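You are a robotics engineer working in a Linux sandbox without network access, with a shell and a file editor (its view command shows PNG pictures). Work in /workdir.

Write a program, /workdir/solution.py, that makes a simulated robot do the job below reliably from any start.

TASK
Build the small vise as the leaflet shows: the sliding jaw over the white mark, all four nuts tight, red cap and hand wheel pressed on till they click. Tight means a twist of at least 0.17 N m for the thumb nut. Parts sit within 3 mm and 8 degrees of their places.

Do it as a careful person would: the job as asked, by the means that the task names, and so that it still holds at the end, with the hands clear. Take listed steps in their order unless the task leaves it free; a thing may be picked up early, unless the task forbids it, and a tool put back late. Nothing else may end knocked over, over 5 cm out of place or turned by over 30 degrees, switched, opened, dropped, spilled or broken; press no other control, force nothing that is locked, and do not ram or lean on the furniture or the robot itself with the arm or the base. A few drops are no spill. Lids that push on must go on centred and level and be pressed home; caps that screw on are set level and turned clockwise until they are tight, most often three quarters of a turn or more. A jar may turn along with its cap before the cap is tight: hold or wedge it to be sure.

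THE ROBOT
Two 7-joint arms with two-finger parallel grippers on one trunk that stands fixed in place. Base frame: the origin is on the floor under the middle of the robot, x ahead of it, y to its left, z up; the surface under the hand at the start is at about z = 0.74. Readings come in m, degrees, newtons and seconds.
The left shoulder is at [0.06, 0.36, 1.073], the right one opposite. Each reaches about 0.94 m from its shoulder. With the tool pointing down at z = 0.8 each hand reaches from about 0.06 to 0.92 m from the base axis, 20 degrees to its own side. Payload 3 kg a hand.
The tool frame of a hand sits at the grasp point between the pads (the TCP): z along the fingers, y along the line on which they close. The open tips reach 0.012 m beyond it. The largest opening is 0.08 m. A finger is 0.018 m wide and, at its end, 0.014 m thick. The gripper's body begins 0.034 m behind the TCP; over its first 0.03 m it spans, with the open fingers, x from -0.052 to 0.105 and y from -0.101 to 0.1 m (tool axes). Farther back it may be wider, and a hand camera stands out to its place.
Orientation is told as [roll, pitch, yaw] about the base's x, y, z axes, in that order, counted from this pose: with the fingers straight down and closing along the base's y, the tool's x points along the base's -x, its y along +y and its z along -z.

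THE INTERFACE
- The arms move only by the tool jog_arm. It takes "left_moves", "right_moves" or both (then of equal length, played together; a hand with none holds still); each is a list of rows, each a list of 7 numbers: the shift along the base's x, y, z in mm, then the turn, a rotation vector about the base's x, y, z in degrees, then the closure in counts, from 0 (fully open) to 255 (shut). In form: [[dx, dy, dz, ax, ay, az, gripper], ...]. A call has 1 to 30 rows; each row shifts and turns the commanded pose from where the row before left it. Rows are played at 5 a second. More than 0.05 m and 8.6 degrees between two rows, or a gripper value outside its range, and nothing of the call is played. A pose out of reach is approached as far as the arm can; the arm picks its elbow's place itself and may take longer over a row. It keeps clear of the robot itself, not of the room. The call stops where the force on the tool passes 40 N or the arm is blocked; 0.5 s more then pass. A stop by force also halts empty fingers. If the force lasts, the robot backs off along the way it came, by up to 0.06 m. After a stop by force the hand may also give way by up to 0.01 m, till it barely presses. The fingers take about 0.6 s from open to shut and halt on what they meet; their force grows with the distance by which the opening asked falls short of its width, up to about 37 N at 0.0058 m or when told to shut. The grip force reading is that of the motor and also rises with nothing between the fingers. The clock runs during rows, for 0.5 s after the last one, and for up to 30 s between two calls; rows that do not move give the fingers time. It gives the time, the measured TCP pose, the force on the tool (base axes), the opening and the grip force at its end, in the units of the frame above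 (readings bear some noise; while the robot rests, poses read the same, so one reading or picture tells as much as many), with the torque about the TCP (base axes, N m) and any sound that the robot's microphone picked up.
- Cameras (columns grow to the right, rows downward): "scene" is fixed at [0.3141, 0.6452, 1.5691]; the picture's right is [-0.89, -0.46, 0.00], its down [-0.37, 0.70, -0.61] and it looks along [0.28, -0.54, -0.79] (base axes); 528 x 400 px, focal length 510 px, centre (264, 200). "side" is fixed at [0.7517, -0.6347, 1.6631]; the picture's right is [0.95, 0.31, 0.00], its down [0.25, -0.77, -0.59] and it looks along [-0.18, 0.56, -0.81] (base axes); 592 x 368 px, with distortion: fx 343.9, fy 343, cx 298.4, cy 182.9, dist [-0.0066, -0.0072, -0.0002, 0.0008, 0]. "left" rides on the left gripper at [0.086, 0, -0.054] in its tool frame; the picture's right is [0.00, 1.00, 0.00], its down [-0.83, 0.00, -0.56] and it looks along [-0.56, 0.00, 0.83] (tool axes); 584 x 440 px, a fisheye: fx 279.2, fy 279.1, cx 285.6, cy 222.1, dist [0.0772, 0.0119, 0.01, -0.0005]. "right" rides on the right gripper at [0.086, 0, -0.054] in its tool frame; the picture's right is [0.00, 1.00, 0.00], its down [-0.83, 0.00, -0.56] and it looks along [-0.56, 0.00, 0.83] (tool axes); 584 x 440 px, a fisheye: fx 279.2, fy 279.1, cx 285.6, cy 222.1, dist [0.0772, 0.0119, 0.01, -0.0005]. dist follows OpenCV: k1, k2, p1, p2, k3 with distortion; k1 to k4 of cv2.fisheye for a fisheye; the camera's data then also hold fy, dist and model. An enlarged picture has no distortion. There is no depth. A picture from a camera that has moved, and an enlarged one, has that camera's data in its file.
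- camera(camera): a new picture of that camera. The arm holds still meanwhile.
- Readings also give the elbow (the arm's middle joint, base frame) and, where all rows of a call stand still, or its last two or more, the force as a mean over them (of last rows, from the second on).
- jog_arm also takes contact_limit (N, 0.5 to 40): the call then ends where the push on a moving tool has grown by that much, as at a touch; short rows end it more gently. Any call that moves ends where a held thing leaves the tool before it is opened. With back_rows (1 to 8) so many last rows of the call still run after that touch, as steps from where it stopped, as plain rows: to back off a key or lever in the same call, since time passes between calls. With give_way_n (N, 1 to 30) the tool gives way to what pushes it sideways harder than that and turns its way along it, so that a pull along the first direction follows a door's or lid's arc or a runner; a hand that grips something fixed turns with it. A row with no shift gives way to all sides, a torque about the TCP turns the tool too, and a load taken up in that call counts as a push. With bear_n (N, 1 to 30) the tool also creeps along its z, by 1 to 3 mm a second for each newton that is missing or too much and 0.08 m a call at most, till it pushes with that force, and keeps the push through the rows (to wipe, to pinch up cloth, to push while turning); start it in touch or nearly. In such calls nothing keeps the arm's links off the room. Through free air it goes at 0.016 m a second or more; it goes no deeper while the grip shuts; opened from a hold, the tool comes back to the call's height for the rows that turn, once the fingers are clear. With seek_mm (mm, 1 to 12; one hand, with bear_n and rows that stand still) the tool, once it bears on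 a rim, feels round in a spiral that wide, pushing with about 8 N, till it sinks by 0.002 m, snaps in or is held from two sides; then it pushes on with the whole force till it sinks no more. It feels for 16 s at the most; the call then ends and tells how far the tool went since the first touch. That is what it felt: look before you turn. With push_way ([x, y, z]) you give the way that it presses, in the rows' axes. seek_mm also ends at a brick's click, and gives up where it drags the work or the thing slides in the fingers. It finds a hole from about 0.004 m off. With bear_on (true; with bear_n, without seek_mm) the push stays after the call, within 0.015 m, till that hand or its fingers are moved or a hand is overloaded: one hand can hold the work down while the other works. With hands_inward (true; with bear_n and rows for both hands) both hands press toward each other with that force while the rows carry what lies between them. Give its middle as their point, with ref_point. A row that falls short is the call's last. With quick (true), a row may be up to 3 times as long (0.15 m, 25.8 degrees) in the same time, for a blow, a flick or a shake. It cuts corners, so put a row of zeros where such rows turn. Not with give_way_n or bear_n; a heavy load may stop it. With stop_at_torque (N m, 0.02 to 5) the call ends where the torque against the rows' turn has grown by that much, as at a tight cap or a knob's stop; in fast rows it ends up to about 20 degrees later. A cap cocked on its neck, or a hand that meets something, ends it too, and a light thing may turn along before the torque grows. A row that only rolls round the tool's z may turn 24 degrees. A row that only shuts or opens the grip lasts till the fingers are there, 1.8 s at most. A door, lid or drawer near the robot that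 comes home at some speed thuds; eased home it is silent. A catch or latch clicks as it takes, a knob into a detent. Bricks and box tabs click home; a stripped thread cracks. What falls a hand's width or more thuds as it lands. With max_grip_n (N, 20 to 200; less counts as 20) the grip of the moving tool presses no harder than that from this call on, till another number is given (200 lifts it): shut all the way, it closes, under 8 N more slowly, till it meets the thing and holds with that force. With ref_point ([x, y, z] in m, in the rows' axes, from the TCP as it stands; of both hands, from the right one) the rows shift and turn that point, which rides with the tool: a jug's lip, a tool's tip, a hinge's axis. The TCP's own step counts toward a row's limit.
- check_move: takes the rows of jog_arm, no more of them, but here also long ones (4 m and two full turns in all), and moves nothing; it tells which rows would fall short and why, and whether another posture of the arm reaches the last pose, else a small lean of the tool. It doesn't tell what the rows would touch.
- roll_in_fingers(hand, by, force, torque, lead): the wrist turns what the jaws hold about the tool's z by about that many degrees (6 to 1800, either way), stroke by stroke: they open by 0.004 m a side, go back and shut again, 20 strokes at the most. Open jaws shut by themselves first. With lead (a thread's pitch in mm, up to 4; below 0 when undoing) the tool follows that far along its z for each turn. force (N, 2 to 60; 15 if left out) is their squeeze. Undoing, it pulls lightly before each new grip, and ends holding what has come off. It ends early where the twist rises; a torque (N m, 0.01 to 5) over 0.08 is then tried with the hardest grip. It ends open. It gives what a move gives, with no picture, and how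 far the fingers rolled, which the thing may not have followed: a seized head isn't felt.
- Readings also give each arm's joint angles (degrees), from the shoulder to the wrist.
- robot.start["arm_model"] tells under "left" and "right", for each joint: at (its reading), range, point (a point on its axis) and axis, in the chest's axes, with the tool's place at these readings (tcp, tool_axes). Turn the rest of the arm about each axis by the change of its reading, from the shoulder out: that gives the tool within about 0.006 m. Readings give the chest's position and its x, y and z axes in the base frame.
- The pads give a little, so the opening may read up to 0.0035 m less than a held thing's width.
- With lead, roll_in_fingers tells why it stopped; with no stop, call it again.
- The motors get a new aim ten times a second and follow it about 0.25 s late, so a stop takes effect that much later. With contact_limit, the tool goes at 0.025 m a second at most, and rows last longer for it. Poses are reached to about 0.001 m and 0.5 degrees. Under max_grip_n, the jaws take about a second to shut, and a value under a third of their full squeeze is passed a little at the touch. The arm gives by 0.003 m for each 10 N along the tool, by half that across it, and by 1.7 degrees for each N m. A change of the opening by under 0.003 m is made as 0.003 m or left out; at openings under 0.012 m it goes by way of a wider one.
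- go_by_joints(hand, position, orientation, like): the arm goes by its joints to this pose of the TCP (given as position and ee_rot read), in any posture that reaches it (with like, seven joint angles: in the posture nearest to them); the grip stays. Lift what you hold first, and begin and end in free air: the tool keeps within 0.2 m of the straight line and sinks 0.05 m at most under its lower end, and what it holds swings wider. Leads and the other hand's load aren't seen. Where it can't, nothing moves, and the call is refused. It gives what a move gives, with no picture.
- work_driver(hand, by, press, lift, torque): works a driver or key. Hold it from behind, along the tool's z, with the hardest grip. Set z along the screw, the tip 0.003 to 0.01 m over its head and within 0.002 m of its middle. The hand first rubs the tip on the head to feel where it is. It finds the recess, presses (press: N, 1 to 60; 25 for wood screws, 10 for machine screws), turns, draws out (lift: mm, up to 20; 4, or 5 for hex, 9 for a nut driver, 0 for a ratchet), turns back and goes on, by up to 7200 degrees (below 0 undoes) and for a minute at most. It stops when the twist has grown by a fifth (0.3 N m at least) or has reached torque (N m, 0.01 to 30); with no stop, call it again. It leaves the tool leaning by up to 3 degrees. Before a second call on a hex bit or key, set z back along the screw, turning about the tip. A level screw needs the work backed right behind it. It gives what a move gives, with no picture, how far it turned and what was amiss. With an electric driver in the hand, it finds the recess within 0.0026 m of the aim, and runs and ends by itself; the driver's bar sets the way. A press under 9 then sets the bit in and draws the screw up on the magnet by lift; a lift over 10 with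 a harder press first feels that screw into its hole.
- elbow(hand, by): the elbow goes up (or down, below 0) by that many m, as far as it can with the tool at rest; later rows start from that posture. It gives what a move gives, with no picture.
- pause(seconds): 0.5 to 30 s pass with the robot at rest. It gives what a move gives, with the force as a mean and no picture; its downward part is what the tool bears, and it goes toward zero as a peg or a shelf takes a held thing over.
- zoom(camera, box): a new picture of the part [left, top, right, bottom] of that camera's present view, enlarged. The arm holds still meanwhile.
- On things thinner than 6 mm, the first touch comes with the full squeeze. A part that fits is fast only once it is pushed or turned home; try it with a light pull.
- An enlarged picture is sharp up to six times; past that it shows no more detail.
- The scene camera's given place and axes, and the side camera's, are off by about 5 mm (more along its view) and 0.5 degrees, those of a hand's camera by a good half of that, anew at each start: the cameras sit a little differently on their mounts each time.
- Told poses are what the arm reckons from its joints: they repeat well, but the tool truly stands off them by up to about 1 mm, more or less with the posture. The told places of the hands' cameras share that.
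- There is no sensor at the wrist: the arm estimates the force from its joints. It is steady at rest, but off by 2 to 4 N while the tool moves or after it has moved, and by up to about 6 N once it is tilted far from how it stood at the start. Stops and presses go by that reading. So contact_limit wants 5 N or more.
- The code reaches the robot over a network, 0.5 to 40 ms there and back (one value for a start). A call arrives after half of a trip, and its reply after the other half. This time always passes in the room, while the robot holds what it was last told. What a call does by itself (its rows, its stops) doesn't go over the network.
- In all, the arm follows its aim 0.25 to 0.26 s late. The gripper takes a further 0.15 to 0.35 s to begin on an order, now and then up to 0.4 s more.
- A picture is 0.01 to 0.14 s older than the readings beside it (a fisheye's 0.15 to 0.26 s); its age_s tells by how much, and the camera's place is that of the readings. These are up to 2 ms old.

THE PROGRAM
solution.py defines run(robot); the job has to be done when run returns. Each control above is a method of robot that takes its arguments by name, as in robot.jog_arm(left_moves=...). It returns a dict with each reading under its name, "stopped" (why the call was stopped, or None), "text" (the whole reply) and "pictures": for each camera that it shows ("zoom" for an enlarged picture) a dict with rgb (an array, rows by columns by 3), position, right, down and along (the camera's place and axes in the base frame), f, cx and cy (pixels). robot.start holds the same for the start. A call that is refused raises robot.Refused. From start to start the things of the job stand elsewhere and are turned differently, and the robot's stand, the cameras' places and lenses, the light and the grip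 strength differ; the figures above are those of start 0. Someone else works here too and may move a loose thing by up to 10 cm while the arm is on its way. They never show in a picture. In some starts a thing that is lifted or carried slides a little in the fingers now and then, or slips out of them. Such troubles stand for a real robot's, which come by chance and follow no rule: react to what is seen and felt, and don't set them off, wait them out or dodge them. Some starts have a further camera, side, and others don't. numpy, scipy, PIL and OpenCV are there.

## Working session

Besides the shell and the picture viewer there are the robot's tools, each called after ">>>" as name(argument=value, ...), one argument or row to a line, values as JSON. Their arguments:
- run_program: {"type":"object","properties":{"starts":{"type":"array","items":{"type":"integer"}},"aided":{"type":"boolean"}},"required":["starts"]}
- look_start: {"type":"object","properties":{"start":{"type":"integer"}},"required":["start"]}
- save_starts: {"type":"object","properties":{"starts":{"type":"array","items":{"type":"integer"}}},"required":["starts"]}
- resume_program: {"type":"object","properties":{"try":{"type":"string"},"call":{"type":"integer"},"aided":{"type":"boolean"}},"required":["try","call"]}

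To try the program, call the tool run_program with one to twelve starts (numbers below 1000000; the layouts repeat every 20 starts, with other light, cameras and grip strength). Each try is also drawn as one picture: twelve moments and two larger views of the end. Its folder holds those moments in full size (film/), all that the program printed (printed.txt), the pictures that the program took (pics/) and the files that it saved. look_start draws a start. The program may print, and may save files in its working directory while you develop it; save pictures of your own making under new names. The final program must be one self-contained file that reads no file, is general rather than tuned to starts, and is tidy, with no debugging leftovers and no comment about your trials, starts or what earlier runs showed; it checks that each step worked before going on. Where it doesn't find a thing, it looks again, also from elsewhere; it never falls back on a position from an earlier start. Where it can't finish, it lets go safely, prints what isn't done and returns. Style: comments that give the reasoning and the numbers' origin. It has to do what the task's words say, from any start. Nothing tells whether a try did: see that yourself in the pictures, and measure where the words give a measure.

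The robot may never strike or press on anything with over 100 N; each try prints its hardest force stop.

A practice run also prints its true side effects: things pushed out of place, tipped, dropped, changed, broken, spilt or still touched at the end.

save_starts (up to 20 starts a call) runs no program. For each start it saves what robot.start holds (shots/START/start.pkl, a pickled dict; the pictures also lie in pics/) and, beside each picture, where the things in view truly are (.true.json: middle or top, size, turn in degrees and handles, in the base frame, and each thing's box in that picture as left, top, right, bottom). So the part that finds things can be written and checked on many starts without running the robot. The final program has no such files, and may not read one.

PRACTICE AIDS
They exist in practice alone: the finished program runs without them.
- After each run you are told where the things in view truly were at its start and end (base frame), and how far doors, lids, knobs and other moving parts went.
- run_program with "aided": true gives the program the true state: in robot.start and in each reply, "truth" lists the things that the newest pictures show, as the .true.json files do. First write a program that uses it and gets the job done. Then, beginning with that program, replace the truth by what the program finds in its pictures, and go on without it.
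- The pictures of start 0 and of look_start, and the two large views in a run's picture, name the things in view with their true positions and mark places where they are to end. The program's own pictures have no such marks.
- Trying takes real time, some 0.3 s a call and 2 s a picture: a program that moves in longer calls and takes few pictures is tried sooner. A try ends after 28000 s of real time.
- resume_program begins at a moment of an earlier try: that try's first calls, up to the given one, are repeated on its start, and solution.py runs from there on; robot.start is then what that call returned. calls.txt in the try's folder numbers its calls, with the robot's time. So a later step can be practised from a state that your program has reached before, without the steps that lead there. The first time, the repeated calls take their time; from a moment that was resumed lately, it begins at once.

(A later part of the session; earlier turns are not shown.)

```bash
cd /workdir; cat src/30*.py src/40*.py
```

```text
# ---------------------------------------------------------------------------------------------
# Seeing: a shape's edges are projected into pictures and drawn onto the edges that show there.
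# ---------------------------------------------------------------------------------------------

BINS = 8             # directions in which edges are told apart while searching

# The materials' hues as log(red / green), log(blue / green), measured against the hand's own grey.
HUES = {"table": [(-0.18, -0.12)], "wood": [(0.14, -0.27), (0.17, -0.35)], "grey": [(-0.02, 0.02)],
        "blue": [(-0.22, 0.48), (-0.5, 0.7)], "denim": [(-0.22, 0.22)], "red": [(0.55, 0.0), (1.0, -0.1)],
        "brass": [(0.02, -0.5), (0.2, -0.58), (0.35, -0.75)], "copper": [(0.33, -0.23), (0.48, -0.4), (0.62, -0.62)]}
MATERIALS = [None, *HUES]
second = itemgetter(1)       # of a pose and how well it matches


def sample(image, uv, how=cv2.INTER_LINEAR):
    """The image's values at pixel places of any shape; zero outside."""
    flat = np.float32(uv).reshape(-1, 2)
    flat = np.r_[flat, np.zeros((-len(flat) % 512 or 512, 2), np.float32)].reshape(-1, 512, 2)
    values = cv2.remap(image, flat, None, how).reshape(-1, *image.shape[2:])
    return values[:uv.size // 2].reshape(*uv.shape[:-1], *image.shape[2:])


class View:
    """An enlarged (so undistorted) picture from a camera at pose, on a hand at tool with fingers gap apart."""

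    def __init__(self, picture, pose, tool, gap, grey):
        self.rgb, self.f, self.grey = picture["rgb"], picture["f"], grey
        self.centre = np.array([picture["cx"], picture["cy"]]) - 0.5    # told from the pixels' corners
        self.pose, self.eye, self.tool, self.gap = pose, pose[:3, 3], tool, gap

    def project(self, points):
        local = unplace(self.pose, points)
        return local[..., :2] / np.maximum(local[..., 2:], 1) * self.f + self.centre

    def scale(self, point):
        """Pixels per mm at that point."""
        return self.f / max(unplace(self.pose, point)[2], 30)

    def covered(self, shape, pose, grow):
        """Where the picture shows the shape's bulk, grown by so much."""
        mask = np.zeros(self.rgb.shape[:2], np.uint8)
        for low, high in [*shape.boxes, *(np.array([(x - r, y - r, a), (x + r, y + r, b)]) for x, y, r, a, b in shape.rods)]:
            corners = place(pose, grid(*np.c_[low - grow, high + grow]))
            cv2.fillConvexPoly(mask, cv2.convexHull(np.int32(self.project(corners))), 1)
        return mask

    @cached_property
    def free(self):
        """Where the picture shows something other than the camera's own hand."""
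        mask = np.zeros(self.rgb.shape[:2], np.uint8)
        mask[3:-3, 3:-3] = 1
        if self.tool is None:
            return mask
        return mask & ~self.covered(hand_shape(round(self.gap), False), self.tool, 0.5)

    def shows(self, points, others=()):
        """Which points are in the picture and not behind the hand or one of the other things."""
        shown = sample(self.free, self.project(points), cv2.INTER_NEAREST) > 0
        if shown.any():
            middle = points[shown].mean(0)
            spread = norm(points[shown] - middle, axis=1).max()
            for thing in others:
                if norm(np.cross(thing.middle - middle, unit(self.eye - middle))) < spread + thing.shape.radius:
                    shown &= ~thing.shape.hides(unplace(thing.pose, points), unplace(thing.pose, self.eye), -1.0)
        return shown

    @cached_property
    def labels(self):
        """The number of the material whose hue is nearest, for each pixel that is not on the hand."""
        light = np.log((cv2.GaussianBlur(np.float32(self.rgb), (0, 0), 1.2) + 4) / np.float32(self.grey + 4))
        cells = np.int32(np.clip((light[..., ::2] - light[..., 1:2]) * 50 + 64.5, 0, 127))
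        hues = np.array([(*hue, k) for k, name in enumerate(HUES, 1) for hue in HUES[name]])
        nearest = norm(grid(*[(np.arange(128) - 64) / 50] * 2)[:, None] - hues[:, :2], axis=2).argmin(1)
        return np.uint8(hues[nearest, 2]).reshape(128, 128)[cells[..., 0], cells[..., 1]] * self.free

    def materials(self, points):
        """The material that shows at each point; 0 where the picture doesn't hold it."""
        return sample(self.labels, self.project(points), cv2.INTER_NEAREST)

    def _gradients(self):
        """Products of the colour gradients."""
        smooth = cv2.GaussianBlur(np.float32(self.rgb), (0, 0), 0.9)
        dx, dy = cv2.Sobel(smooth, -1, 1, 0) / 8, cv2.Sobel(smooth, -1, 0, 1) / 8
        return np.dstack([cv2.transform(product, np.ones((1, 3)) / 3) for product in (dx * dx, dx * dy, dy * dy)])

    @cached_property
    def faintest(self):
        """The faintest edge that stands out from the picture's grain."""
        return 0.6 + 1.6 * float(np.sqrt(np.percentile(self._gradients()[::3, ::3, ::2].sum(2), 30)))

    @cached_property
    def tensor(self):
        return self._gradients() / self.faintest ** 2

    def around(self, middle, radius):
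        """The part of the view that holds that ball; small parts are quick to work on."""
        uv = self.project(middle + radius * sphere(20))
        size = np.array(self.rgb.shape[1::-1])
        low = np.int32(np.clip(uv.min(0) - 8, 0, size - 16))
        high = np.int32(np.clip(uv.max(0) + 8, low + 16, size))
        window = np.s_[low[1]:high[1], low[0]:high[0]]
        cx, cy = self.centre + 0.5 - low
        part = View({"rgb": self.rgb[window], "f": self.f, "cx": cx, "cy": cy}, self.pose, self.tool, self.gap, self.grey)
        part.faintest = self.faintest
        return part

    @staticmethod
    def _across(tensor, nx, ny):
        """The strength of edges with that normal; edges that run another way count as none."""
        across = tensor[..., 0] * nx ** 2 + 2 * tensor[..., 1] * nx * ny + tensor[..., 2] * ny ** 2
        return np.sqrt(np.maximum(across, 0)), across > 0.85 * (tensor[..., 0] + tensor[..., 2])

    def nearest_edges(self, uv, normals, reach):
        """For each place, how far along its normal the likeliest edge lies, and how clear it is (0 to 1)."""
        steps = np.arange(-int(reach) - 2, int(reach) + 3)
        tensor = sample(self.tensor, uv[:, None] + normals[:, None] * steps[:, None], cv2.INTER_CUBIC)
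        strength, parallel = self._across(tensor, normals[:, :1], normals[:, 1:])
        before, here, after = strength[:, :-2], strength[:, 1:-1], strength[:, 2:]
        peaks = (here > before) & (here >= after) & (here > 1) & parallel[:, 1:-1]
        offsets = steps[1:-1] + peaks * 0.5 * (before - after) / np.minimum(before - 2 * here + after, -1e-6)
        odds = peaks * np.sqrt(np.minimum(here, 12)) * np.exp(-0.5 * (offsets / (0.6 * reach)) ** 2)
        best = np.arange(len(uv)), odds.argmax(1)
        return offsets[best], (odds[best] > 0.05) * np.clip(here[best] / 3, 0, 1)

    def edge_maps(self, slack, margin):
        """For each of the BINS normals, how near (within slack pixels) a clear edge is."""
        disc = cv2.getStructuringElement(cv2.MORPH_ELLIPSE, (slack | 1, slack | 1))
        layers = []
        for a in np.arange(BINS) * np.pi / BINS:
            strength, parallel = self._across(self.tensor, np.float32(np.cos(a)), np.float32(np.sin(a)))
            layer = cv2.dilate(np.clip((strength - 1) / 4, 0, 1) * parallel * self.free, disc)
            layers.append(np.pad(np.uint8(255 * cv2.GaussianBlur(layer, (0, 0), 0.4 * slack)), margin))
        return np.array(layers)

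    def outline(self, shape, pose, others=()):
        """The shape's edges that show: points in its own frame, and their normals in the picture."""
        points, tangents = shape.edges(unplace(pose, self.eye))
        shown = self.shows(place(pose, points), others)
        points, tangents = points[shown], tangents[shown]
        along = unit(self.project(place(pose, points + 0.1 * tangents)) - self.project(place(pose, points)))
        return points, along[:, ::-1] * (-1, 1)


def fit(shape, pose, views, others=(), reach=4.0, slack=(10, 10, 10, 15, 15, 15), pivot=None):
    """Draws the shape from pose onto edges up to reach mm off. Gives the pose and the share that matches.

    slack is how far it is expected to shift and turn along and about the axes of pivot. Each of several
    views may also be shifted a little, since their places are only known to about 0.2 degrees."""
    pivot = frame(None, place(pose, shape.middle)) if pivot is None else pivot
    inner = inv(pivot) @ pose
    spread = np.r_[slack, np.repeat([view.f * (0.003 if len(views) > 1 else 1e-6) for view in views], 2)]
    state = np.zeros(len(spread))

    def posed(x):
        return pivot @ frame(turn(x[3:6]), x[:3]) @ inner

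    def matches(share):
        """For every edge point: how its pixel moves with the state, its miss, its clarity, the reach."""
        now = posed(state)
        nudged = [posed(state + 0.01 * step) for step in np.eye(len(state))[:6]]
        for k, view in enumerate(views):
            points, normals = view.outline(shape, now, others)
            pixels = max(1.5, share * reach * view.scale(pivot[:3, 3]))
            uv = view.project(place(now, points))
            slopes = np.zeros((len(points), len(state)))
            slopes[:, :6] = np.array([np.sum((view.project(place(p, points)) - uv) * normals, 1) for p in nudged]).T / 0.01
            slopes[:, 6 + 2 * k:8 + 2 * k] = normals
            misses, clear = view.nearest_edges(uv + state[6 + 2 * k:8 + 2 * k], normals, pixels)
            yield slopes, misses, clear, np.full(len(points), pixels)

    for share in (1, 0.7, 0.45, 0.3, 0.18, 0.1, 0):
        slopes, misses, clear, pixels = (np.concatenate(column) for column in zip(*matches(share)))
        step = np.zeros(len(state))
        for tolerance in (0.8, 0.4, 0.25):                   # reweighted, so that stray edges drop out
            weights = clear / (1 + ((misses - slopes @ step) / (tolerance * pixels)) ** 2) / (1 + 0.6 * pixels) ** 2
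            step = np.linalg.solve(slopes.T @ (slopes * weights[:, None]) + np.diag(spread ** -2.0),
                                   slopes.T @ (weights * misses) - state / spread ** 2)
        state += step
    _, misses, clear, _ = (np.concatenate(column) for column in zip(*matches(0)))
    return posed(state), float(np.sum(clear * np.exp(-0.5 * (misses / 0.9) ** 2)) / (len(misses) + 8))


def search(shape, poses, views, shifts, slack, count, twins=(np.eye(4),)):
    """Tries each of the poses at each of the shifts. Gives the few that lie best on edges within slack mm."""
    poses, middle = np.array(poses), place(poses[0], shape.middle)
    rots, ats = poses[:, :3, :3], poses[:, None, :3, 3]
    scores = np.zeros((len(poses), len(shifts)), np.int32)
    for view in views:
        moves = np.int32(np.round(view.project(middle + shifts) - view.project(middle))).clip(-300, 300)
        margin = 2 * np.abs(moves).max() + 1
        maps = view.edge_maps(int(np.clip(round(slack * view.scale(middle)), 1, 14)), margin)
        ways = np.int32(np.round(6 * unit((view.eye - middle) @ rots)))
        points, tangents = np.array([shape.sketch(*way) for way in ways]).swapaxes(0, 1) @ rots.transpose(0, 2, 1)
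        uv = view.project(points + ats)
        along = view.project(points + ats + 0.1 * tangents) - uv
        bins = np.int32(np.round(np.arctan2(along[..., 0], -along[..., 1]) / np.pi * BINS)) % BINS
        uv = np.int32(np.round(uv)).clip(-(margin // 2) - 1, np.array(view.rgb.shape[1::-1]) + margin // 2) + margin
        cells, steps = np.ravel_multi_index((bins, uv[..., 1], uv[..., 0]), maps.shape), moves @ (1, maps.shape[2])
        for score, row in zip(scores, cells):
            score += maps.take(row[:, None] + steps).sum(0, dtype=np.int32)
    best, corners = [], place_each(poses, shape.corners)
    for _ in range(count):
        k, j = np.unravel_index(scores.argmax(), scores.shape)
        best.append(moved(poses[k], shifts[j]))
        apart = np.min([norm(corners - place(poses[k] @ twin, shape.corners), axis=2).max(1) for twin in twins], 0)
        scores[np.hypot(apart[:, None], norm(shifts - shifts[j], axis=1)) < 3 * slack] = 0
    return best
# ---------------------------------------------------------------------------------------------
# The arms.
# ---------------------------------------------------------------------------------------------

DOWN = np.diag([-1.0, 1.0, -1.0])      # the tool's axes at roll, pitch and yaw 0
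CAMERA = frame(turn(-34.17 * Y) @ turn(90 * Z), (86, 0, -54))     # in the tool frame, as the task tells it
OPEN = 80.0


def tool_down(at, yaw):
    return frame(turn(yaw * Z) @ DOWN, at)


class Arm:
    """One arm with its gripper and camera. Rows count from the commanded pose, so that is kept as aim."""

    def __init__(self, robot, side):
        self.robot, self.side, self.sign = robot, side, 1 if side == "left" else -1
        self.chain = {name: np.array(value, float) for name, value in robot.start["arm_model"][side].items()}
        self.chest = frame(np.array(robot.start["chest axes"]).T, 1000 * np.array(robot.start["chest position"]))
        self.shoulder = place(self.chest, 1000 * self.chain["point"][0])
        self.lens = robot.start["pictures"][side]
        self.camera, self.grey, self.heard = CAMERA, np.ones(3), ""
        self.read(robot.start)
        self.aim, self.opening, self.settled = self.pose, self.gap, True

    def read(self, reply):
        def value(name):
            return np.array(reply[f"{self.side}_{name}"], float)

        rot = Rotation.from_euler("xyz", value("ee_rot"), degrees=True).as_matrix() @ DOWN
        self.pose = frame(rot, 1000 * value("position"))
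        self.gap, self.force, self.torque = 1000 * float(value("finger_gap")), value("wrist_force"), value("wrist_torque")
        self.twisted, self.text = abs(value("joint angles")[2]) > 60, reply.get("text", "")
        self.stopped = reply.get("stopped") or "out of reach" in self.text
        self.heard += "".join(line for line in self.text.splitlines() if line.startswith("heard"))

    # --- poses and paths ---

    def wrist(self, poses):
        """The last joint's angle, which follows the tool's yaw from the arm's plane, and that plane's heading."""
        plane = heading(poses[..., :3, 3] - self.shoulder)
        return wrap(self.sign * (yaw_of(poses[..., :3, :3] @ DOWN) - plane) + 45) - 45, plane

    def radius(self, points):
        return norm((points - self.shoulder)[..., :2], axis=-1)

    def _split(self, pose):
        """A pose as place, lean and yaw; the yaw is counted the way that the last joint can turn."""
        wrist, plane = self.wrist(pose)
        return np.r_[pose[:3, 3], turn_of(swing(-Z, pose[:3, 2])), plane + self.sign * wrist]

    def strain(self, poses):
        """How far elbow and forearm must twist for each pose (degrees); infinite where it is out of reach.

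        Damped least squares on the robot's own arm model, with every joint 4 degrees short of its ends."""
        chain, goals = self.chain, inv(self.chest) @ np.array(poses)
        low, high = (chain["range"] + (4, -4)).T
        wrists, planes = self.wrist(np.array(poses))
        joints = np.c_[-self.sign * planes, np.tile([10, 0, 125, 0, 50], (len(goals), 1)), wrists].clip(low, high)
        loose = np.ones_like(joints)
        for _ in range(24):
            rot, at, axes, points = np.tile(np.eye(3), (len(goals), 1, 1)), np.zeros((len(goals), 3)), [], []
            for k in range(7):
                axes.append(rot @ unit(chain["axis"][k]))
                points.append(rot @ chain["point"][k] + at)
                step = turn(axes[k] * (joints[:, k:k + 1] - chain["at"][k]))
                rot, at = step @ rot, np.einsum("nij,nj->ni", step, at - points[k]) + points[k]
            tcp = rot @ chain["tcp"] + at
            miss = np.c_[3 * (goals[:, :3, 3] / 1000 - tcp),            # 1 m counts as 3 radians
                         np.radians(turn_of(goals[:, :3, :3] @ chain["tool_axes"] @ rot.transpose(0, 2, 1)))]
            slopes = np.stack([np.c_[3 * np.cross(a, tcp - p), a] for a, p in zip(axes, points)], 2) * loose[:, None]
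            pull = np.linalg.solve(slopes @ slopes.transpose(0, 2, 1) + 0.002 * np.eye(6), miss[..., None])
            wanted = joints + np.degrees(slopes.transpose(0, 2, 1) @ pull)[..., 0].clip(-20, 20)
            joints = wanted.clip(low, high)
            loose = np.where(wanted == joints, 1, 0.1)
        reached = (norm(miss, axis=1) < 0.004) & (np.abs(wrists + 45) < 158)
        return np.where(reached, np.abs(joints[:, 2]) + 0.3 * np.abs(joints[:, 4]), np.inf)

    def path(self, start, goals, step=40.0):
        """Poses for rows from start through the goals. The hand turns the way that its last joint allows."""
        poses = []
        for goal in goals:
            a, b = self._split(start), self._split(goal)
            turning = norm(b[3:6] - a[3:6]) + abs(b[6] - a[6])
            count = int(np.ceil(max(norm(b[:3] - a[:3]) / step, turning / min(8.3, step), 1e-6)))
            for s in a + np.arange(1, count + 1)[:, None] / count * (b - a):
                poses.append(frame(turn(s[3:6]) @ turn(s[6] * Z) @ DOWN, s[:3]))
            start = goal
        return poses

    def arc(self, start, goal):
        """Poses from start to goal that lead round the shoulder, since the hand can't come near it."""
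        poses = np.array([start, *self.path(start, [goal], 25)])
        radii = self.radius(poses[:, :3, 3])
        outward = unit((poses[:, :3, 3] - self.shoulder) * (1, 1, 0))
        return moved(poses, np.maximum(min(radii[0], radii[-1], 420) - radii, 0)[:, None] * outward)

    def drawn_in(self, pose, by):
        """The pose that much nearer to the shoulder, if it is far enough out for that."""
        return moved(pose, -np.clip(self.radius(pose[:3, 3]) - 420, 0, by) * unit((pose[:3, 3] - self.shoulder) * (1, 1, 0)))

    def _rows(self, poses):
        grip = float(np.clip(255 * (1 - self.opening / OPEN), 0, 255))
        return [[*(b[:3, 3] - a[:3, 3]).tolist(), *turn_of(b[:3, :3] @ a[:3, :3].T).tolist(), grip]
                for a, b in zip([self.aim] + poses, poses)]

    def reaches(self, goals):
        """Asks the robot whether it can follow the whole way."""
        poses = self.path(self.aim, goals, 100)
        poses = poses[::-(len(poses) // 30 + 1)][::-1]
        try:
            return "would fall short" not in self.robot.check_move(**{f"{self.side}_moves": self._rows(poses)})["text"]
        except self.robot.Refused:
            return False

    # --- moving ---

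    def play(self, poses, **options):
        """Plays rows through the poses. False if the robot stopped them."""
        for k in range(0, len(poses), 30):
            self.read(self.robot.jog_arm(**{f"{self.side}_moves": self._rows(poses[k:k + 30])}, **options))
            self.settled = False
            self.aim = poses[k:k + 30][-1]
            if self.stopped or "bear_n" in options:
                self.aim = self.pose
            if self.stopped:
                return False
        return True

    def go(self, *goals, step=40.0, **options):
        return self.play(self.path(self.aim, goals, step), **options)

    def wait(self):
        """The arm lags by 0.25 s and a picture by as much again."""
        self.read(self.robot.pause(seconds=0.5))

    def rest(self):
        """Lets the arm settle. Counting on from where it truly stands makes up for what it fell short."""
        if not self.settled:
            self.wait()
            self.aim, self.settled = self.pose, True

    def grip(self, opening, **options):
        self.opening = opening
        self.play([self.aim], **options)

    def roll(self, **options):
        """Gives the degrees that the fingers rolled."""
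        self.read(self.robot.roll_in_fingers(hand=self.side, **options))
        self.aim, self.opening, self.settled = self.pose, self.gap, False
        return abs(float(self.text.split("fingers rolled:")[1].split()[0]))

    def untwist(self):
        """Brings the elbow back over the forearm; once swung aside, it stays so and costs reach."""
        wrist, plane = self.wrist(self.pose)
        try:
            self.read(self.robot.go_by_joints(
                hand=self.side, position=(self.pose[:3, 3] / 1000).tolist(),
                orientation=Rotation.from_matrix(self.pose[:3, :3] @ DOWN).as_euler("xyz", degrees=True).tolist(),
                like=[float(-self.sign * plane), -20, 0, 143, 0, 55, float(wrist)]))
            self.aim, self.settled = self.pose, False
        except self.robot.Refused:
            pass
        log('  untwist', self.twisted, self.text.split('joint angles')[1 + (self.sign < 0)][:60])  #DEBUG

    # --- looking ---

    def _zoom(self, box):
        reply = self.robot.zoom(camera=self.side, box=[int(v) for v in box])
        return View(reply["pictures"]["zoom"], self.pose @ self.camera, self.pose, self.gap, self.grey)

    def overlook(self):
        """Six enlarged pictures that cover the fisheye's view above the fingers."""
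        self.rest()
        columns = self.lens["rgb"].shape[1] // 2 + np.array([-165, 0, 165])
        return [self._zoom(np.r_[middle - 90, middle + 90]) for middle in grid(columns, (90, 250))]

    def look(self, points):
        """An enlarged picture of the part of the fisheye's view that holds these points."""
        self.rest()
        local = unplace(self.pose @ self.camera, np.reshape(points, (-1, 3)))
        theta = np.arccos(unit(local)[:, 2:])
        bent = theta * np.polyval([*self.lens["dist"][::-1], 1], theta ** 2)
        size = np.array(self.lens["rgb"].shape[1::-1])
        uv = np.clip(unit(local[:, :2]) * bent * self.lens["f"] + (self.lens["cx"], self.lens["cy"]), 0, size)
        half = np.maximum(np.ptp(uv, axis=0) / 2, size[0] / 12)       # it is sharp up to six times
        middle = np.clip((uv.min(0) + uv.max(0)) / 2, half, size - half)
        return self._zoom(np.r_[middle - half, middle + half])

    def calibrate(self):
        """Finds how the camera truly sits (some mm and 0.3 degrees off) from where it sees the fingers."""
        lines = finger_edges(self.gap)
        view = self.look(place(self.pose, grid((-15, 15), (-50, 50), (-20, 15))))
        view.tool = None
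        guesses = [moved(self.pose, by) for by in grid(*[np.arange(-12, 13, 3.0)] * 3)]
        fits = [fit(lines, pose, [view], reach=2, slack=(4, 4, 4, 0.5, 0.5, 0.5), pivot=view.pose)
                for pose in search(lines, guesses, [view], grid(*[(-1, 0, 1)] * 3), 1.2, 5)]
        pose, share = max(fits, key=second)
        self.camera = inv(pose) @ view.pose
        self.grey = view.rgb[-90:-20, 100:-100].mean((0, 1))       # the hand's body serves as a grey card
        return share
```

```bash
cd /workdir; cat src/50*.py
```

```text
# ---------------------------------------------------------------------------------------------
# Finding the things on the table.
# ---------------------------------------------------------------------------------------------

SIDES = [Z, -Z, X, -X, Y, -Y]
HALF_TURN = [np.eye(4), frame(turn(180 * Z))]
SPINS = [frame(turn(a * Z)) for a in range(0, 360, 15)]


@dataclass(eq=False)
class Kind:
    name: str
    shape: Shape
    material: str
    plan: tuple                  # its length and width from above
    ups: list                    # its own directions that can point up when it rests; the usual one first
    twins: list = field(default_factory=lambda: [np.eye(4)])      # turns that leave it the same
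    count: int = 1
    usual: int = 1               # how many of ups are searched first
    enough: float = 0.42         # the share of matching edges that shows it is there; bare ground gives under 0.3

    def resting(self, up, yaw, at):
        """Its pose when it rests with its middle over the point at."""
        rot = turn(yaw * Z) @ swing(up, Z)
        return frame(rot, at - rot @ self.shape.middle * (1, 1, 0) - Z * (self.shape.skin @ up).min())

    def attitudes(self, stage):
        """Rotations to search: as it usually rests, then leaning or on other sides, then any."""
        step = np.clip(np.degrees(5 / self.shape.radius), 2, 14)
        if self.twins is SPINS:
            ups = [self.ups, [turn(a * X) @ Z for a in np.arange(step, 180, step)], []][stage]
        else:
            leaning = [turn(lean * turn(a * Z) @ X) @ self.ups[0] for lean in (12, 24, 35) for a in range(0, 360, 45)]
            ups = [self.ups[:self.usual], self.ups[self.usual:] + leaning, sphere(70)][stage] if stage == 0 or self.ups[1:] else []
        return [turn(yaw * Z) @ swing(up, Z) for up in ups
                for yaw in np.arange(0, 360, 360 if self.twins is SPINS and abs(up[2]) == 1 else step * (1 + stage / 2))]


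BED = Kind("bed", bed_shape(), "blue", (200, 84), [Z])
JAW_BOARD = Kind("jaw board", board_shape(115, 125), "wood", (230, 250), [Z], HALF_TURN, enough=0.3)
FITTINGS_BOARD = Kind("fittings board", board_shape(85, 125), "wood", (170, 250), [Z], HALF_TURN, enough=0.3)
SPINDLE = Kind("spindle", spindle_shape(), "grey", (210, 12), [Y], SPINS, enough=0.26)
FIXED_JAW = Kind("fixed jaw", jaw_shape(-16, 26, (-STUD_Y, STUD_Y), 3.6), "grey", (80, 40), SIDES)
SLIDING_JAW = Kind("sliding jaw", jaw_shape(-22, 28, (0,), 6.5), "grey", (80, 46), SIDES)
KEEP = Kind("keep", keep_shape(), "grey", (80, 32), [Z, X, Y],
            [twin @ over for twin in HALF_TURN for over in (np.eye(4), frame(turn(180 * X), (0, 0, 14)))])
SADDLE = Kind("saddle", saddle_shape(), "brass", (40, 28), [Z, X, -X, Y, -Y], HALF_TURN)
FACE = Kind("face", face_shape(), "copper", (52, 14), [Z, X, -X], [np.eye(4), frame(turn(180 * X), (0, 0, 24))], 2, 3)
NUT = Kind("nut", nut_shape(), "brass", (22, 22), [Z, unit(np.array([0, 5, 4.6])), Y, -Z], SPINS, 4, enough=0.33)
CAP = Kind("cap", cap_shape(), "red", (20, 20), [Z, Y, -Z], SPINS)
WHEEL = Kind("wheel", wheel_shape(), "grey", (50, 20), [Y, -Z, unit(np.array([0, 12, 15.7]))], SPINS)
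PARTS = [SPINDLE, FIXED_JAW, SLIDING_JAW, KEEP, SADDLE, FACE, NUT, CAP, WHEEL]


@dataclass(eq=False)
class Thing:
    shape: Shape
    pose: np.ndarray
    kind: Kind = None

    @property
    def middle(self):
        return place(self.pose, self.shape.middle)

    def distance(self, points):
        return self.shape.distance(unplace(self.pose, points))

    def skin(self):
        return place(self.pose, self.shape.skin)


def settled(kind, pose, level, lean=6.0):
    """The pose put exactly at rest on ground at that level, if it leans less than that from it; else None."""
    pose, middle = unspun(kind, pose), place(pose, kind.shape.middle)
    rots = [(pose @ twin)[:3, :3] for twin in (kind.twins[:1] if kind.twins is SPINS else kind.twins)]
    rot, up = min(((rot, up) for rot in rots for up in kind.ups), key=lambda pair: angle(pair[0] @ pair[1], Z))
    rest = kind.resting(up, yaw_of(rot @ swing(up, Z).T), np.r_[middle[:2], level])
    return rest if angle(rot @ up, Z) < lean and abs(place(rest, kind.shape.middle)[2] - middle[2]) < lean / 2 else None


def unspun(kind, pose):
    """Round things are spun so that their y points most upward; their x is level then."""
    return pose @ frame(turn((heading(pose[2]) - 90) * Z)) if kind.twins is SPINS else pose


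def best_views(views, middle, radius, count=4):
    """The views that show that spot best, one for each place of a camera."""
    ring = middle + radius * sphere(20)
    ranked = sorted(((view.shows(ring).mean() ** 2 * view.scale(middle) * unit(view.eye - middle)[2], k)
                     for k, view in enumerate(views)), reverse=True)
    chosen = []
    for worth, k in ranked:
        if worth > 0.15 * ranked[0][0] and (radius > 80 or all(norm(views[k].eye - v.eye) > 20 for v in chosen)):
            chosen.append(views[k])
    return chosen[:count + 2 * (radius > 80)]


def hue_share(kind, pose, views, others):
    """How much of what the views should show of the thing has its colour. Where metal glares or mirrors,
    it looks grey or like wood, so these count half."""
    middle = kind.shape.middle
    points = place(pose, middle + 0.8 * (kind.shape.skin[::len(kind.shape.skin) // 100 + 1] - middle))
    labels = np.concatenate([view.materials(points[view.shows(points, others)]) for view in views])
    worth = np.array([1.0 if name == kind.material else 0.5 * (name in ("grey", "wood")) for name in MATERIALS])
    return worth[labels].sum() / (len(labels) + 1)


def locate(kind, middle, views, others, stage, span=(12, 12, 12), shape=None):
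    """Searches round middle for a thing of that kind. Gives its pose and how well it matches (0 to 1)."""
    shape = shape or kind.shape
    poses = [frame(rot, middle - rot @ shape.middle) for rot in kind.attitudes(stage)]
    if not (poses and views):
        return None, 0.0
    views = [view.around(middle, shape.radius + max(span) + 5) for view in views]
    step = 2 + min(shape.radius / 50, 2)
    shifts = grid(*[step * np.arange(-(s // step), s // step + 1) for s in span])
    slack = (8, 8, 6, 10, 10, 10) if kind.ups[1:] else (10, 10, 1.5, 0.3, 0.3, 5)
    found = [fit(shape, pose, views, others, 1.6 * step, slack) for pose in search(shape, poses, views, shifts, step, 4, kind.twins)]
    return max(((unspun(kind, pose), share * min(1.0, 0.4 + hue_share(kind, pose, views, others)))
                for pose, share in found), key=second)


class Chart:
    """The views laid over each other on level planes: which share of them shows which material where."""

    CELL = 4.0
    XS, YS = np.arange(150, 1050, CELL), np.arange(-850, 750, CELL)       # all that the arms can reach

    def __init__(self, views):
        self.views, self.top = views, None
        green = self.shares([TABLE + 3])[TABLE + 3]["table"]
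        solid = cv2.morphologyEx(np.uint8(green > 0.5), cv2.MORPH_OPEN, np.ones((7, 7)))
        self.top = cv2.fillConvexPoly(0 * solid, cv2.convexHull(cv2.findNonZero(solid)), 1)
        self.hidden = (self.top > 0) & (green == 0)

    def _homography(self, view, z):
        """From a cell's column and row on the plane at height z to the view's pixels."""
        cells = np.array([[0, self.CELL, self.XS[0]], [self.CELL, 0, self.YS[0]], [0, 0, z], [0, 0, 1]])
        return np.array([[view.f, 0, view.centre[0]], [0, view.f, view.centre[1]], Z]) @ inv(view.pose)[:3] @ cells

    def shares(self, heights, known=None):
        """For each height and material, its share. Given known things, all that shows them or lies beyond
        the table's top is left out, so that it casts no ghosts on the other planes."""
        counts = np.zeros((len(heights), len(MATERIALS), len(self.XS), len(self.YS)), np.uint8)
        for view in self.views:
            labels = view.labels
            if known is not None:
                labels = labels * cv2.warpPerspective(self.top, self._homography(view, TABLE), labels.shape[::-1])
                _, patches, sizes, _ = cv2.connectedComponentsWithStats(np.uint8(labels == MATERIALS.index("brass")))
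                cloth = sizes[:, cv2.CC_STAT_AREA] > 4000 * (view.f / (view.eye[2] - TABLE)) ** 2    # twice the saddle
                labels[cloth[patches] & (patches > 0)] = 0
                for thing in known:
                    covered = view.covered(thing.shape, thing.pose, 1 + thing.shape.radius / 25) > 0
                    if thing.kind in (JAW_BOARD, FITTINGS_BOARD):      # bare board is just more ground
                        labels[covered & (labels == MATERIALS.index("wood"))] = MATERIALS.index("table")
                    else:
                        labels[covered] = 0
            for k, z in enumerate(heights):
                counts[k] += cv2.warpPerspective(labels, self._homography(view, z), (len(self.YS), len(self.XS)),
                                                 flags=cv2.INTER_NEAREST | cv2.WARP_INVERSE_MAP) == np.c_[:len(MATERIALS)][..., None]
        return {z: dict(zip(HUES, np.float32(count[1:]) / np.maximum(count[1:].sum(0, dtype=np.uint8), 2)))
                for z, count in zip(heights, counts)}

    def at(self, layer, points):
        return sample(np.float32(layer), (points[..., 1::-1] - (self.YS[0], self.XS[0])) / self.CELL)

    def spots(self, layers, plan, count, least=0.2):
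        """Where an oblong of that plan is fullest and its rim emptiest: points and the oblong's yaws."""
        reach = int(norm(plan) / 2 / self.CELL) + 4
        cells = grid(*[self.CELL * np.arange(-reach, reach + 1)] * 2, [0])
        best, which = np.zeros(self.top.shape, np.float32), np.zeros((*self.top.shape, 2))
        for yaw in np.arange(0, 180, 180 if plan[0] == plan[1] else max(2, 1000 / max(plan))):
            out = (np.abs(cells @ turn(yaw * Z))[:, :2] - np.array(plan) / 2).max(1).reshape(2 * reach + 1, -1)
            inside, rim = out <= 0, (out > 4) & (out < 13)
            for z, layer in layers.items():
                match = cv2.filter2D(layer, -1, np.float32(inside / inside.sum() - 0.7 * rim / rim.sum()))
                which[match > best] = z, yaw
                best = np.maximum(best, match)
        found = []
        while len(found) < count and best.max() > least:
            i, j = np.unravel_index(best.argmax(), best.shape)
            found.append((np.array([self.XS[i], self.YS[j], which[i, j, 0]]), which[i, j, 1]))
            cv2.circle(best, (int(j), int(i)), int((max(plan) / 4 + 10) / self.CELL), 0, -1)
        return found


class Scene:
    """What is known of the table: its things, the leaflet and the heaps of cloth."""

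    def __init__(self):
        self.bed, self.built, self.loose, self.boards, self.cradles, self.leaflet = [], [], [], [], [], []
        self.chart = self.heights = None

    def solids(self, *without):
        return [thing for thing in self.bed + self.built + self.loose + self.boards + self.cradles if thing not in without]

    def vise(self, *without):
        """The bed with all that is built on it, as one shape in the bed's frame."""
        return Group([(thing.shape, inv(self.bed[0].pose) @ thing.pose)
                      for thing in self.bed + self.built if thing not in without])

    def move_vise(self, pose):
        change = pose @ inv(self.bed[0].pose)
        for thing in self.bed + self.built:
            thing.pose = change @ thing.pose

    def level(self, point):
        """The height of the ground under that point."""
        above = np.r_[point[:2], TABLE + BOARD / 2][None]
        return TABLE + BOARD * any(board.distance(above) < 0 for board in self.boards)

    def room(self, shape, poses, without=(), most=5.0):
        """How far the shape is, at each of the poses, from anything hard (up to most), and how high over cloth."""
        tips, inverse = place_each(poses, shape.tips), inv(poses)
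        room = np.minimum(tips[..., 2].min(1) - TABLE, most)
        for thing in self.solids(*without) + self.leaflet:
            near = shape.distance(place_each(inverse, thing.middle[None])[:, 0]) < thing.shape.radius + most
            near = np.flatnonzero(near & (room > -3))
            skin = thing.skin()
            for rows in np.array_split(near, len(near) // 20 + 1) if len(near) else ():
                room[rows] = np.minimum(room[rows], thing.distance(tips[rows]).min(1))
                if thing not in self.boards + self.leaflet:            # these are flat, so the tips meet them first
                    room[rows] = np.minimum(room[rows], shape.distance(place_each(inverse[rows], skin)).min(1))
        heaps = self.chart.at(self.heights, tips)
        return room, np.where(heaps > 0, tips[..., 2] - TABLE - heaps, 25).min(1)

    def update(self, views):
        """Finds everything anew. Large things first, since they hide the rest."""
        self.chart = chart = Chart(views)
        shares = chart.shares(TABLE + np.arange(3, 170, 20))
        self.heights = self._heaps(shares)
        self.leaflet = [Thing(leaflet_shape(), frame(turn((wrap(2 * yaw) / 2) * Z), at) @ frame(turn(27 * Y), -85 * X))
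                        for at, yaw in chart.spots({TABLE: np.float32(chart.hidden & (shares[TABLE + 3]["wood"] < 0.5))},
                                                   (170, 420), 1, 0.5)]
        self.boards, self.loose = [], []
        self.boards = self._find([JAW_BOARD, FITTINGS_BOARD], [TABLE + BOARD / 2], [])
        for bed in self._find([BED], [TABLE + 30], self.boards, self.vise() if self.bed else None):
            self.bed = self.bed or [bed]
            self.move_vise(bed.pose)
        wanted = [kind for kind in PARTS for _ in range(kind.count - sum(thing.kind is kind for thing in self.built))]
        self.loose = self._find(wanted, TABLE + np.arange(8, 100 if self.built else 50, 11), self.solids())
        self.cradles = self.cradles or [Thing(cradle_shape(), thing.pose) for thing in self.loose if thing.kind is SPINDLE]
        chart.views = []                                               # they take much memory

    def _heaps(self, shares):
        """Heights of the large blue or yellow things: as high as no view sees the table through them."""
        cloth = {z: share["denim"] + share["brass"] for z, share in shares.items()}
        patches = cv2.morphologyEx(np.uint8((cloth[TABLE + 3] > 0.6) & self.chart.hidden), cv2.MORPH_CLOSE, np.ones((3, 3)))
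        _, patches, sizes, _ = cv2.connectedComponentsWithStats(cv2.morphologyEx(patches, cv2.MORPH_OPEN, np.ones((4, 4))))
        inside = (patches > 0) & (sizes[patches, cv2.CC_STAT_AREA] * Chart.CELL ** 2 > 5000)
        heights = np.zeros(inside.shape, np.float32)
        for z in list(cloth)[1:]:
            heights[inside] = z - TABLE
            inside &= cloth[z] > 0.8
        return heights

    def _find(self, wanted, heights, others, shape=None):
        """Finds things of the wanted kinds. The best matches are taken first and explain their spots."""
        chart, found, wanted = self.chart, [], list(wanted)
        for stage in range(3):
            for _ in range(3):
                known, before = others + found, len(wanted)
                shares = chart.shares(heights, known + self.leaflet)
                matches = [(*self._match(kind, at, known, stage, shape), kind) for kind in dict.fromkeys(wanted)
                           for at, _ in chart.spots(self._layers(kind, shares), kind.plan,
                                                    wanted.count(kind) + (4 if kind.material == "grey" else 2) // (1 + stage))]
                for pose, share, kind in sorted(matches, key=lambda match: -match[1] / match[2].enough):
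                    thing = Thing(kind.shape, pose, kind)
                    thing.share = share, stage  #DEBUG
                    if kind in wanted and share > kind.enough * (1.25, 1.1, 1)[stage] and self._has_room(thing, others, found):
                        found.append(thing)
                        wanted.remove(kind)
                if not wanted:
                    return found
                if len(wanted) == before:
                    break
        return found

    def _has_room(self, thing, others, found):
        """A true match lies neither in the ground nor in something else, though a stud may pass through it."""
        return (thing.middle[2] > TABLE + 3 and all(other.distance(thing.middle[None]) > 0 for other in found + self.boards)
                and all(np.mean(other.distance(thing.skin()) < -2) < 0.2 for other in others + found))

    def _layers(self, kind, shares):
        """Where the kind's material shows, away from the cloth, with the glare and mirrored wood on it."""
        clear = cv2.dilate(self.heights, np.ones((5, 5))) == 0
        doubtful = [name for name in ("grey", "wood") if name != kind.material and kind.shape.radius < 60]
        return {z: clear * (share[kind.material] + sum(share[name] for name in doubtful) * np.minimum(
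            0.8, 0.3 + 4 * share[kind.material])) for z, share in shares.items()}

    def _match(self, kind, at, known, stage, shape):
        span = np.r_[[6 + min(max(kind.plan) / 6, 14) + 8 * (kind.material == "wood")] * 2, 12 + kind.shape.radius / 8 if kind.ups[1:] or kind is SPINDLE else 0]
        if not span[2]:
            at = np.r_[at[:2], TABLE + (shape or kind.shape).middle[2]]
        elif kind is SADDLE:
            at = at + 12 * Z                                           # its bronze body is the lower half
        return locate(kind, at, best_views(self.chart.views, at, kind.shape.radius), known, stage, span, shape)
```

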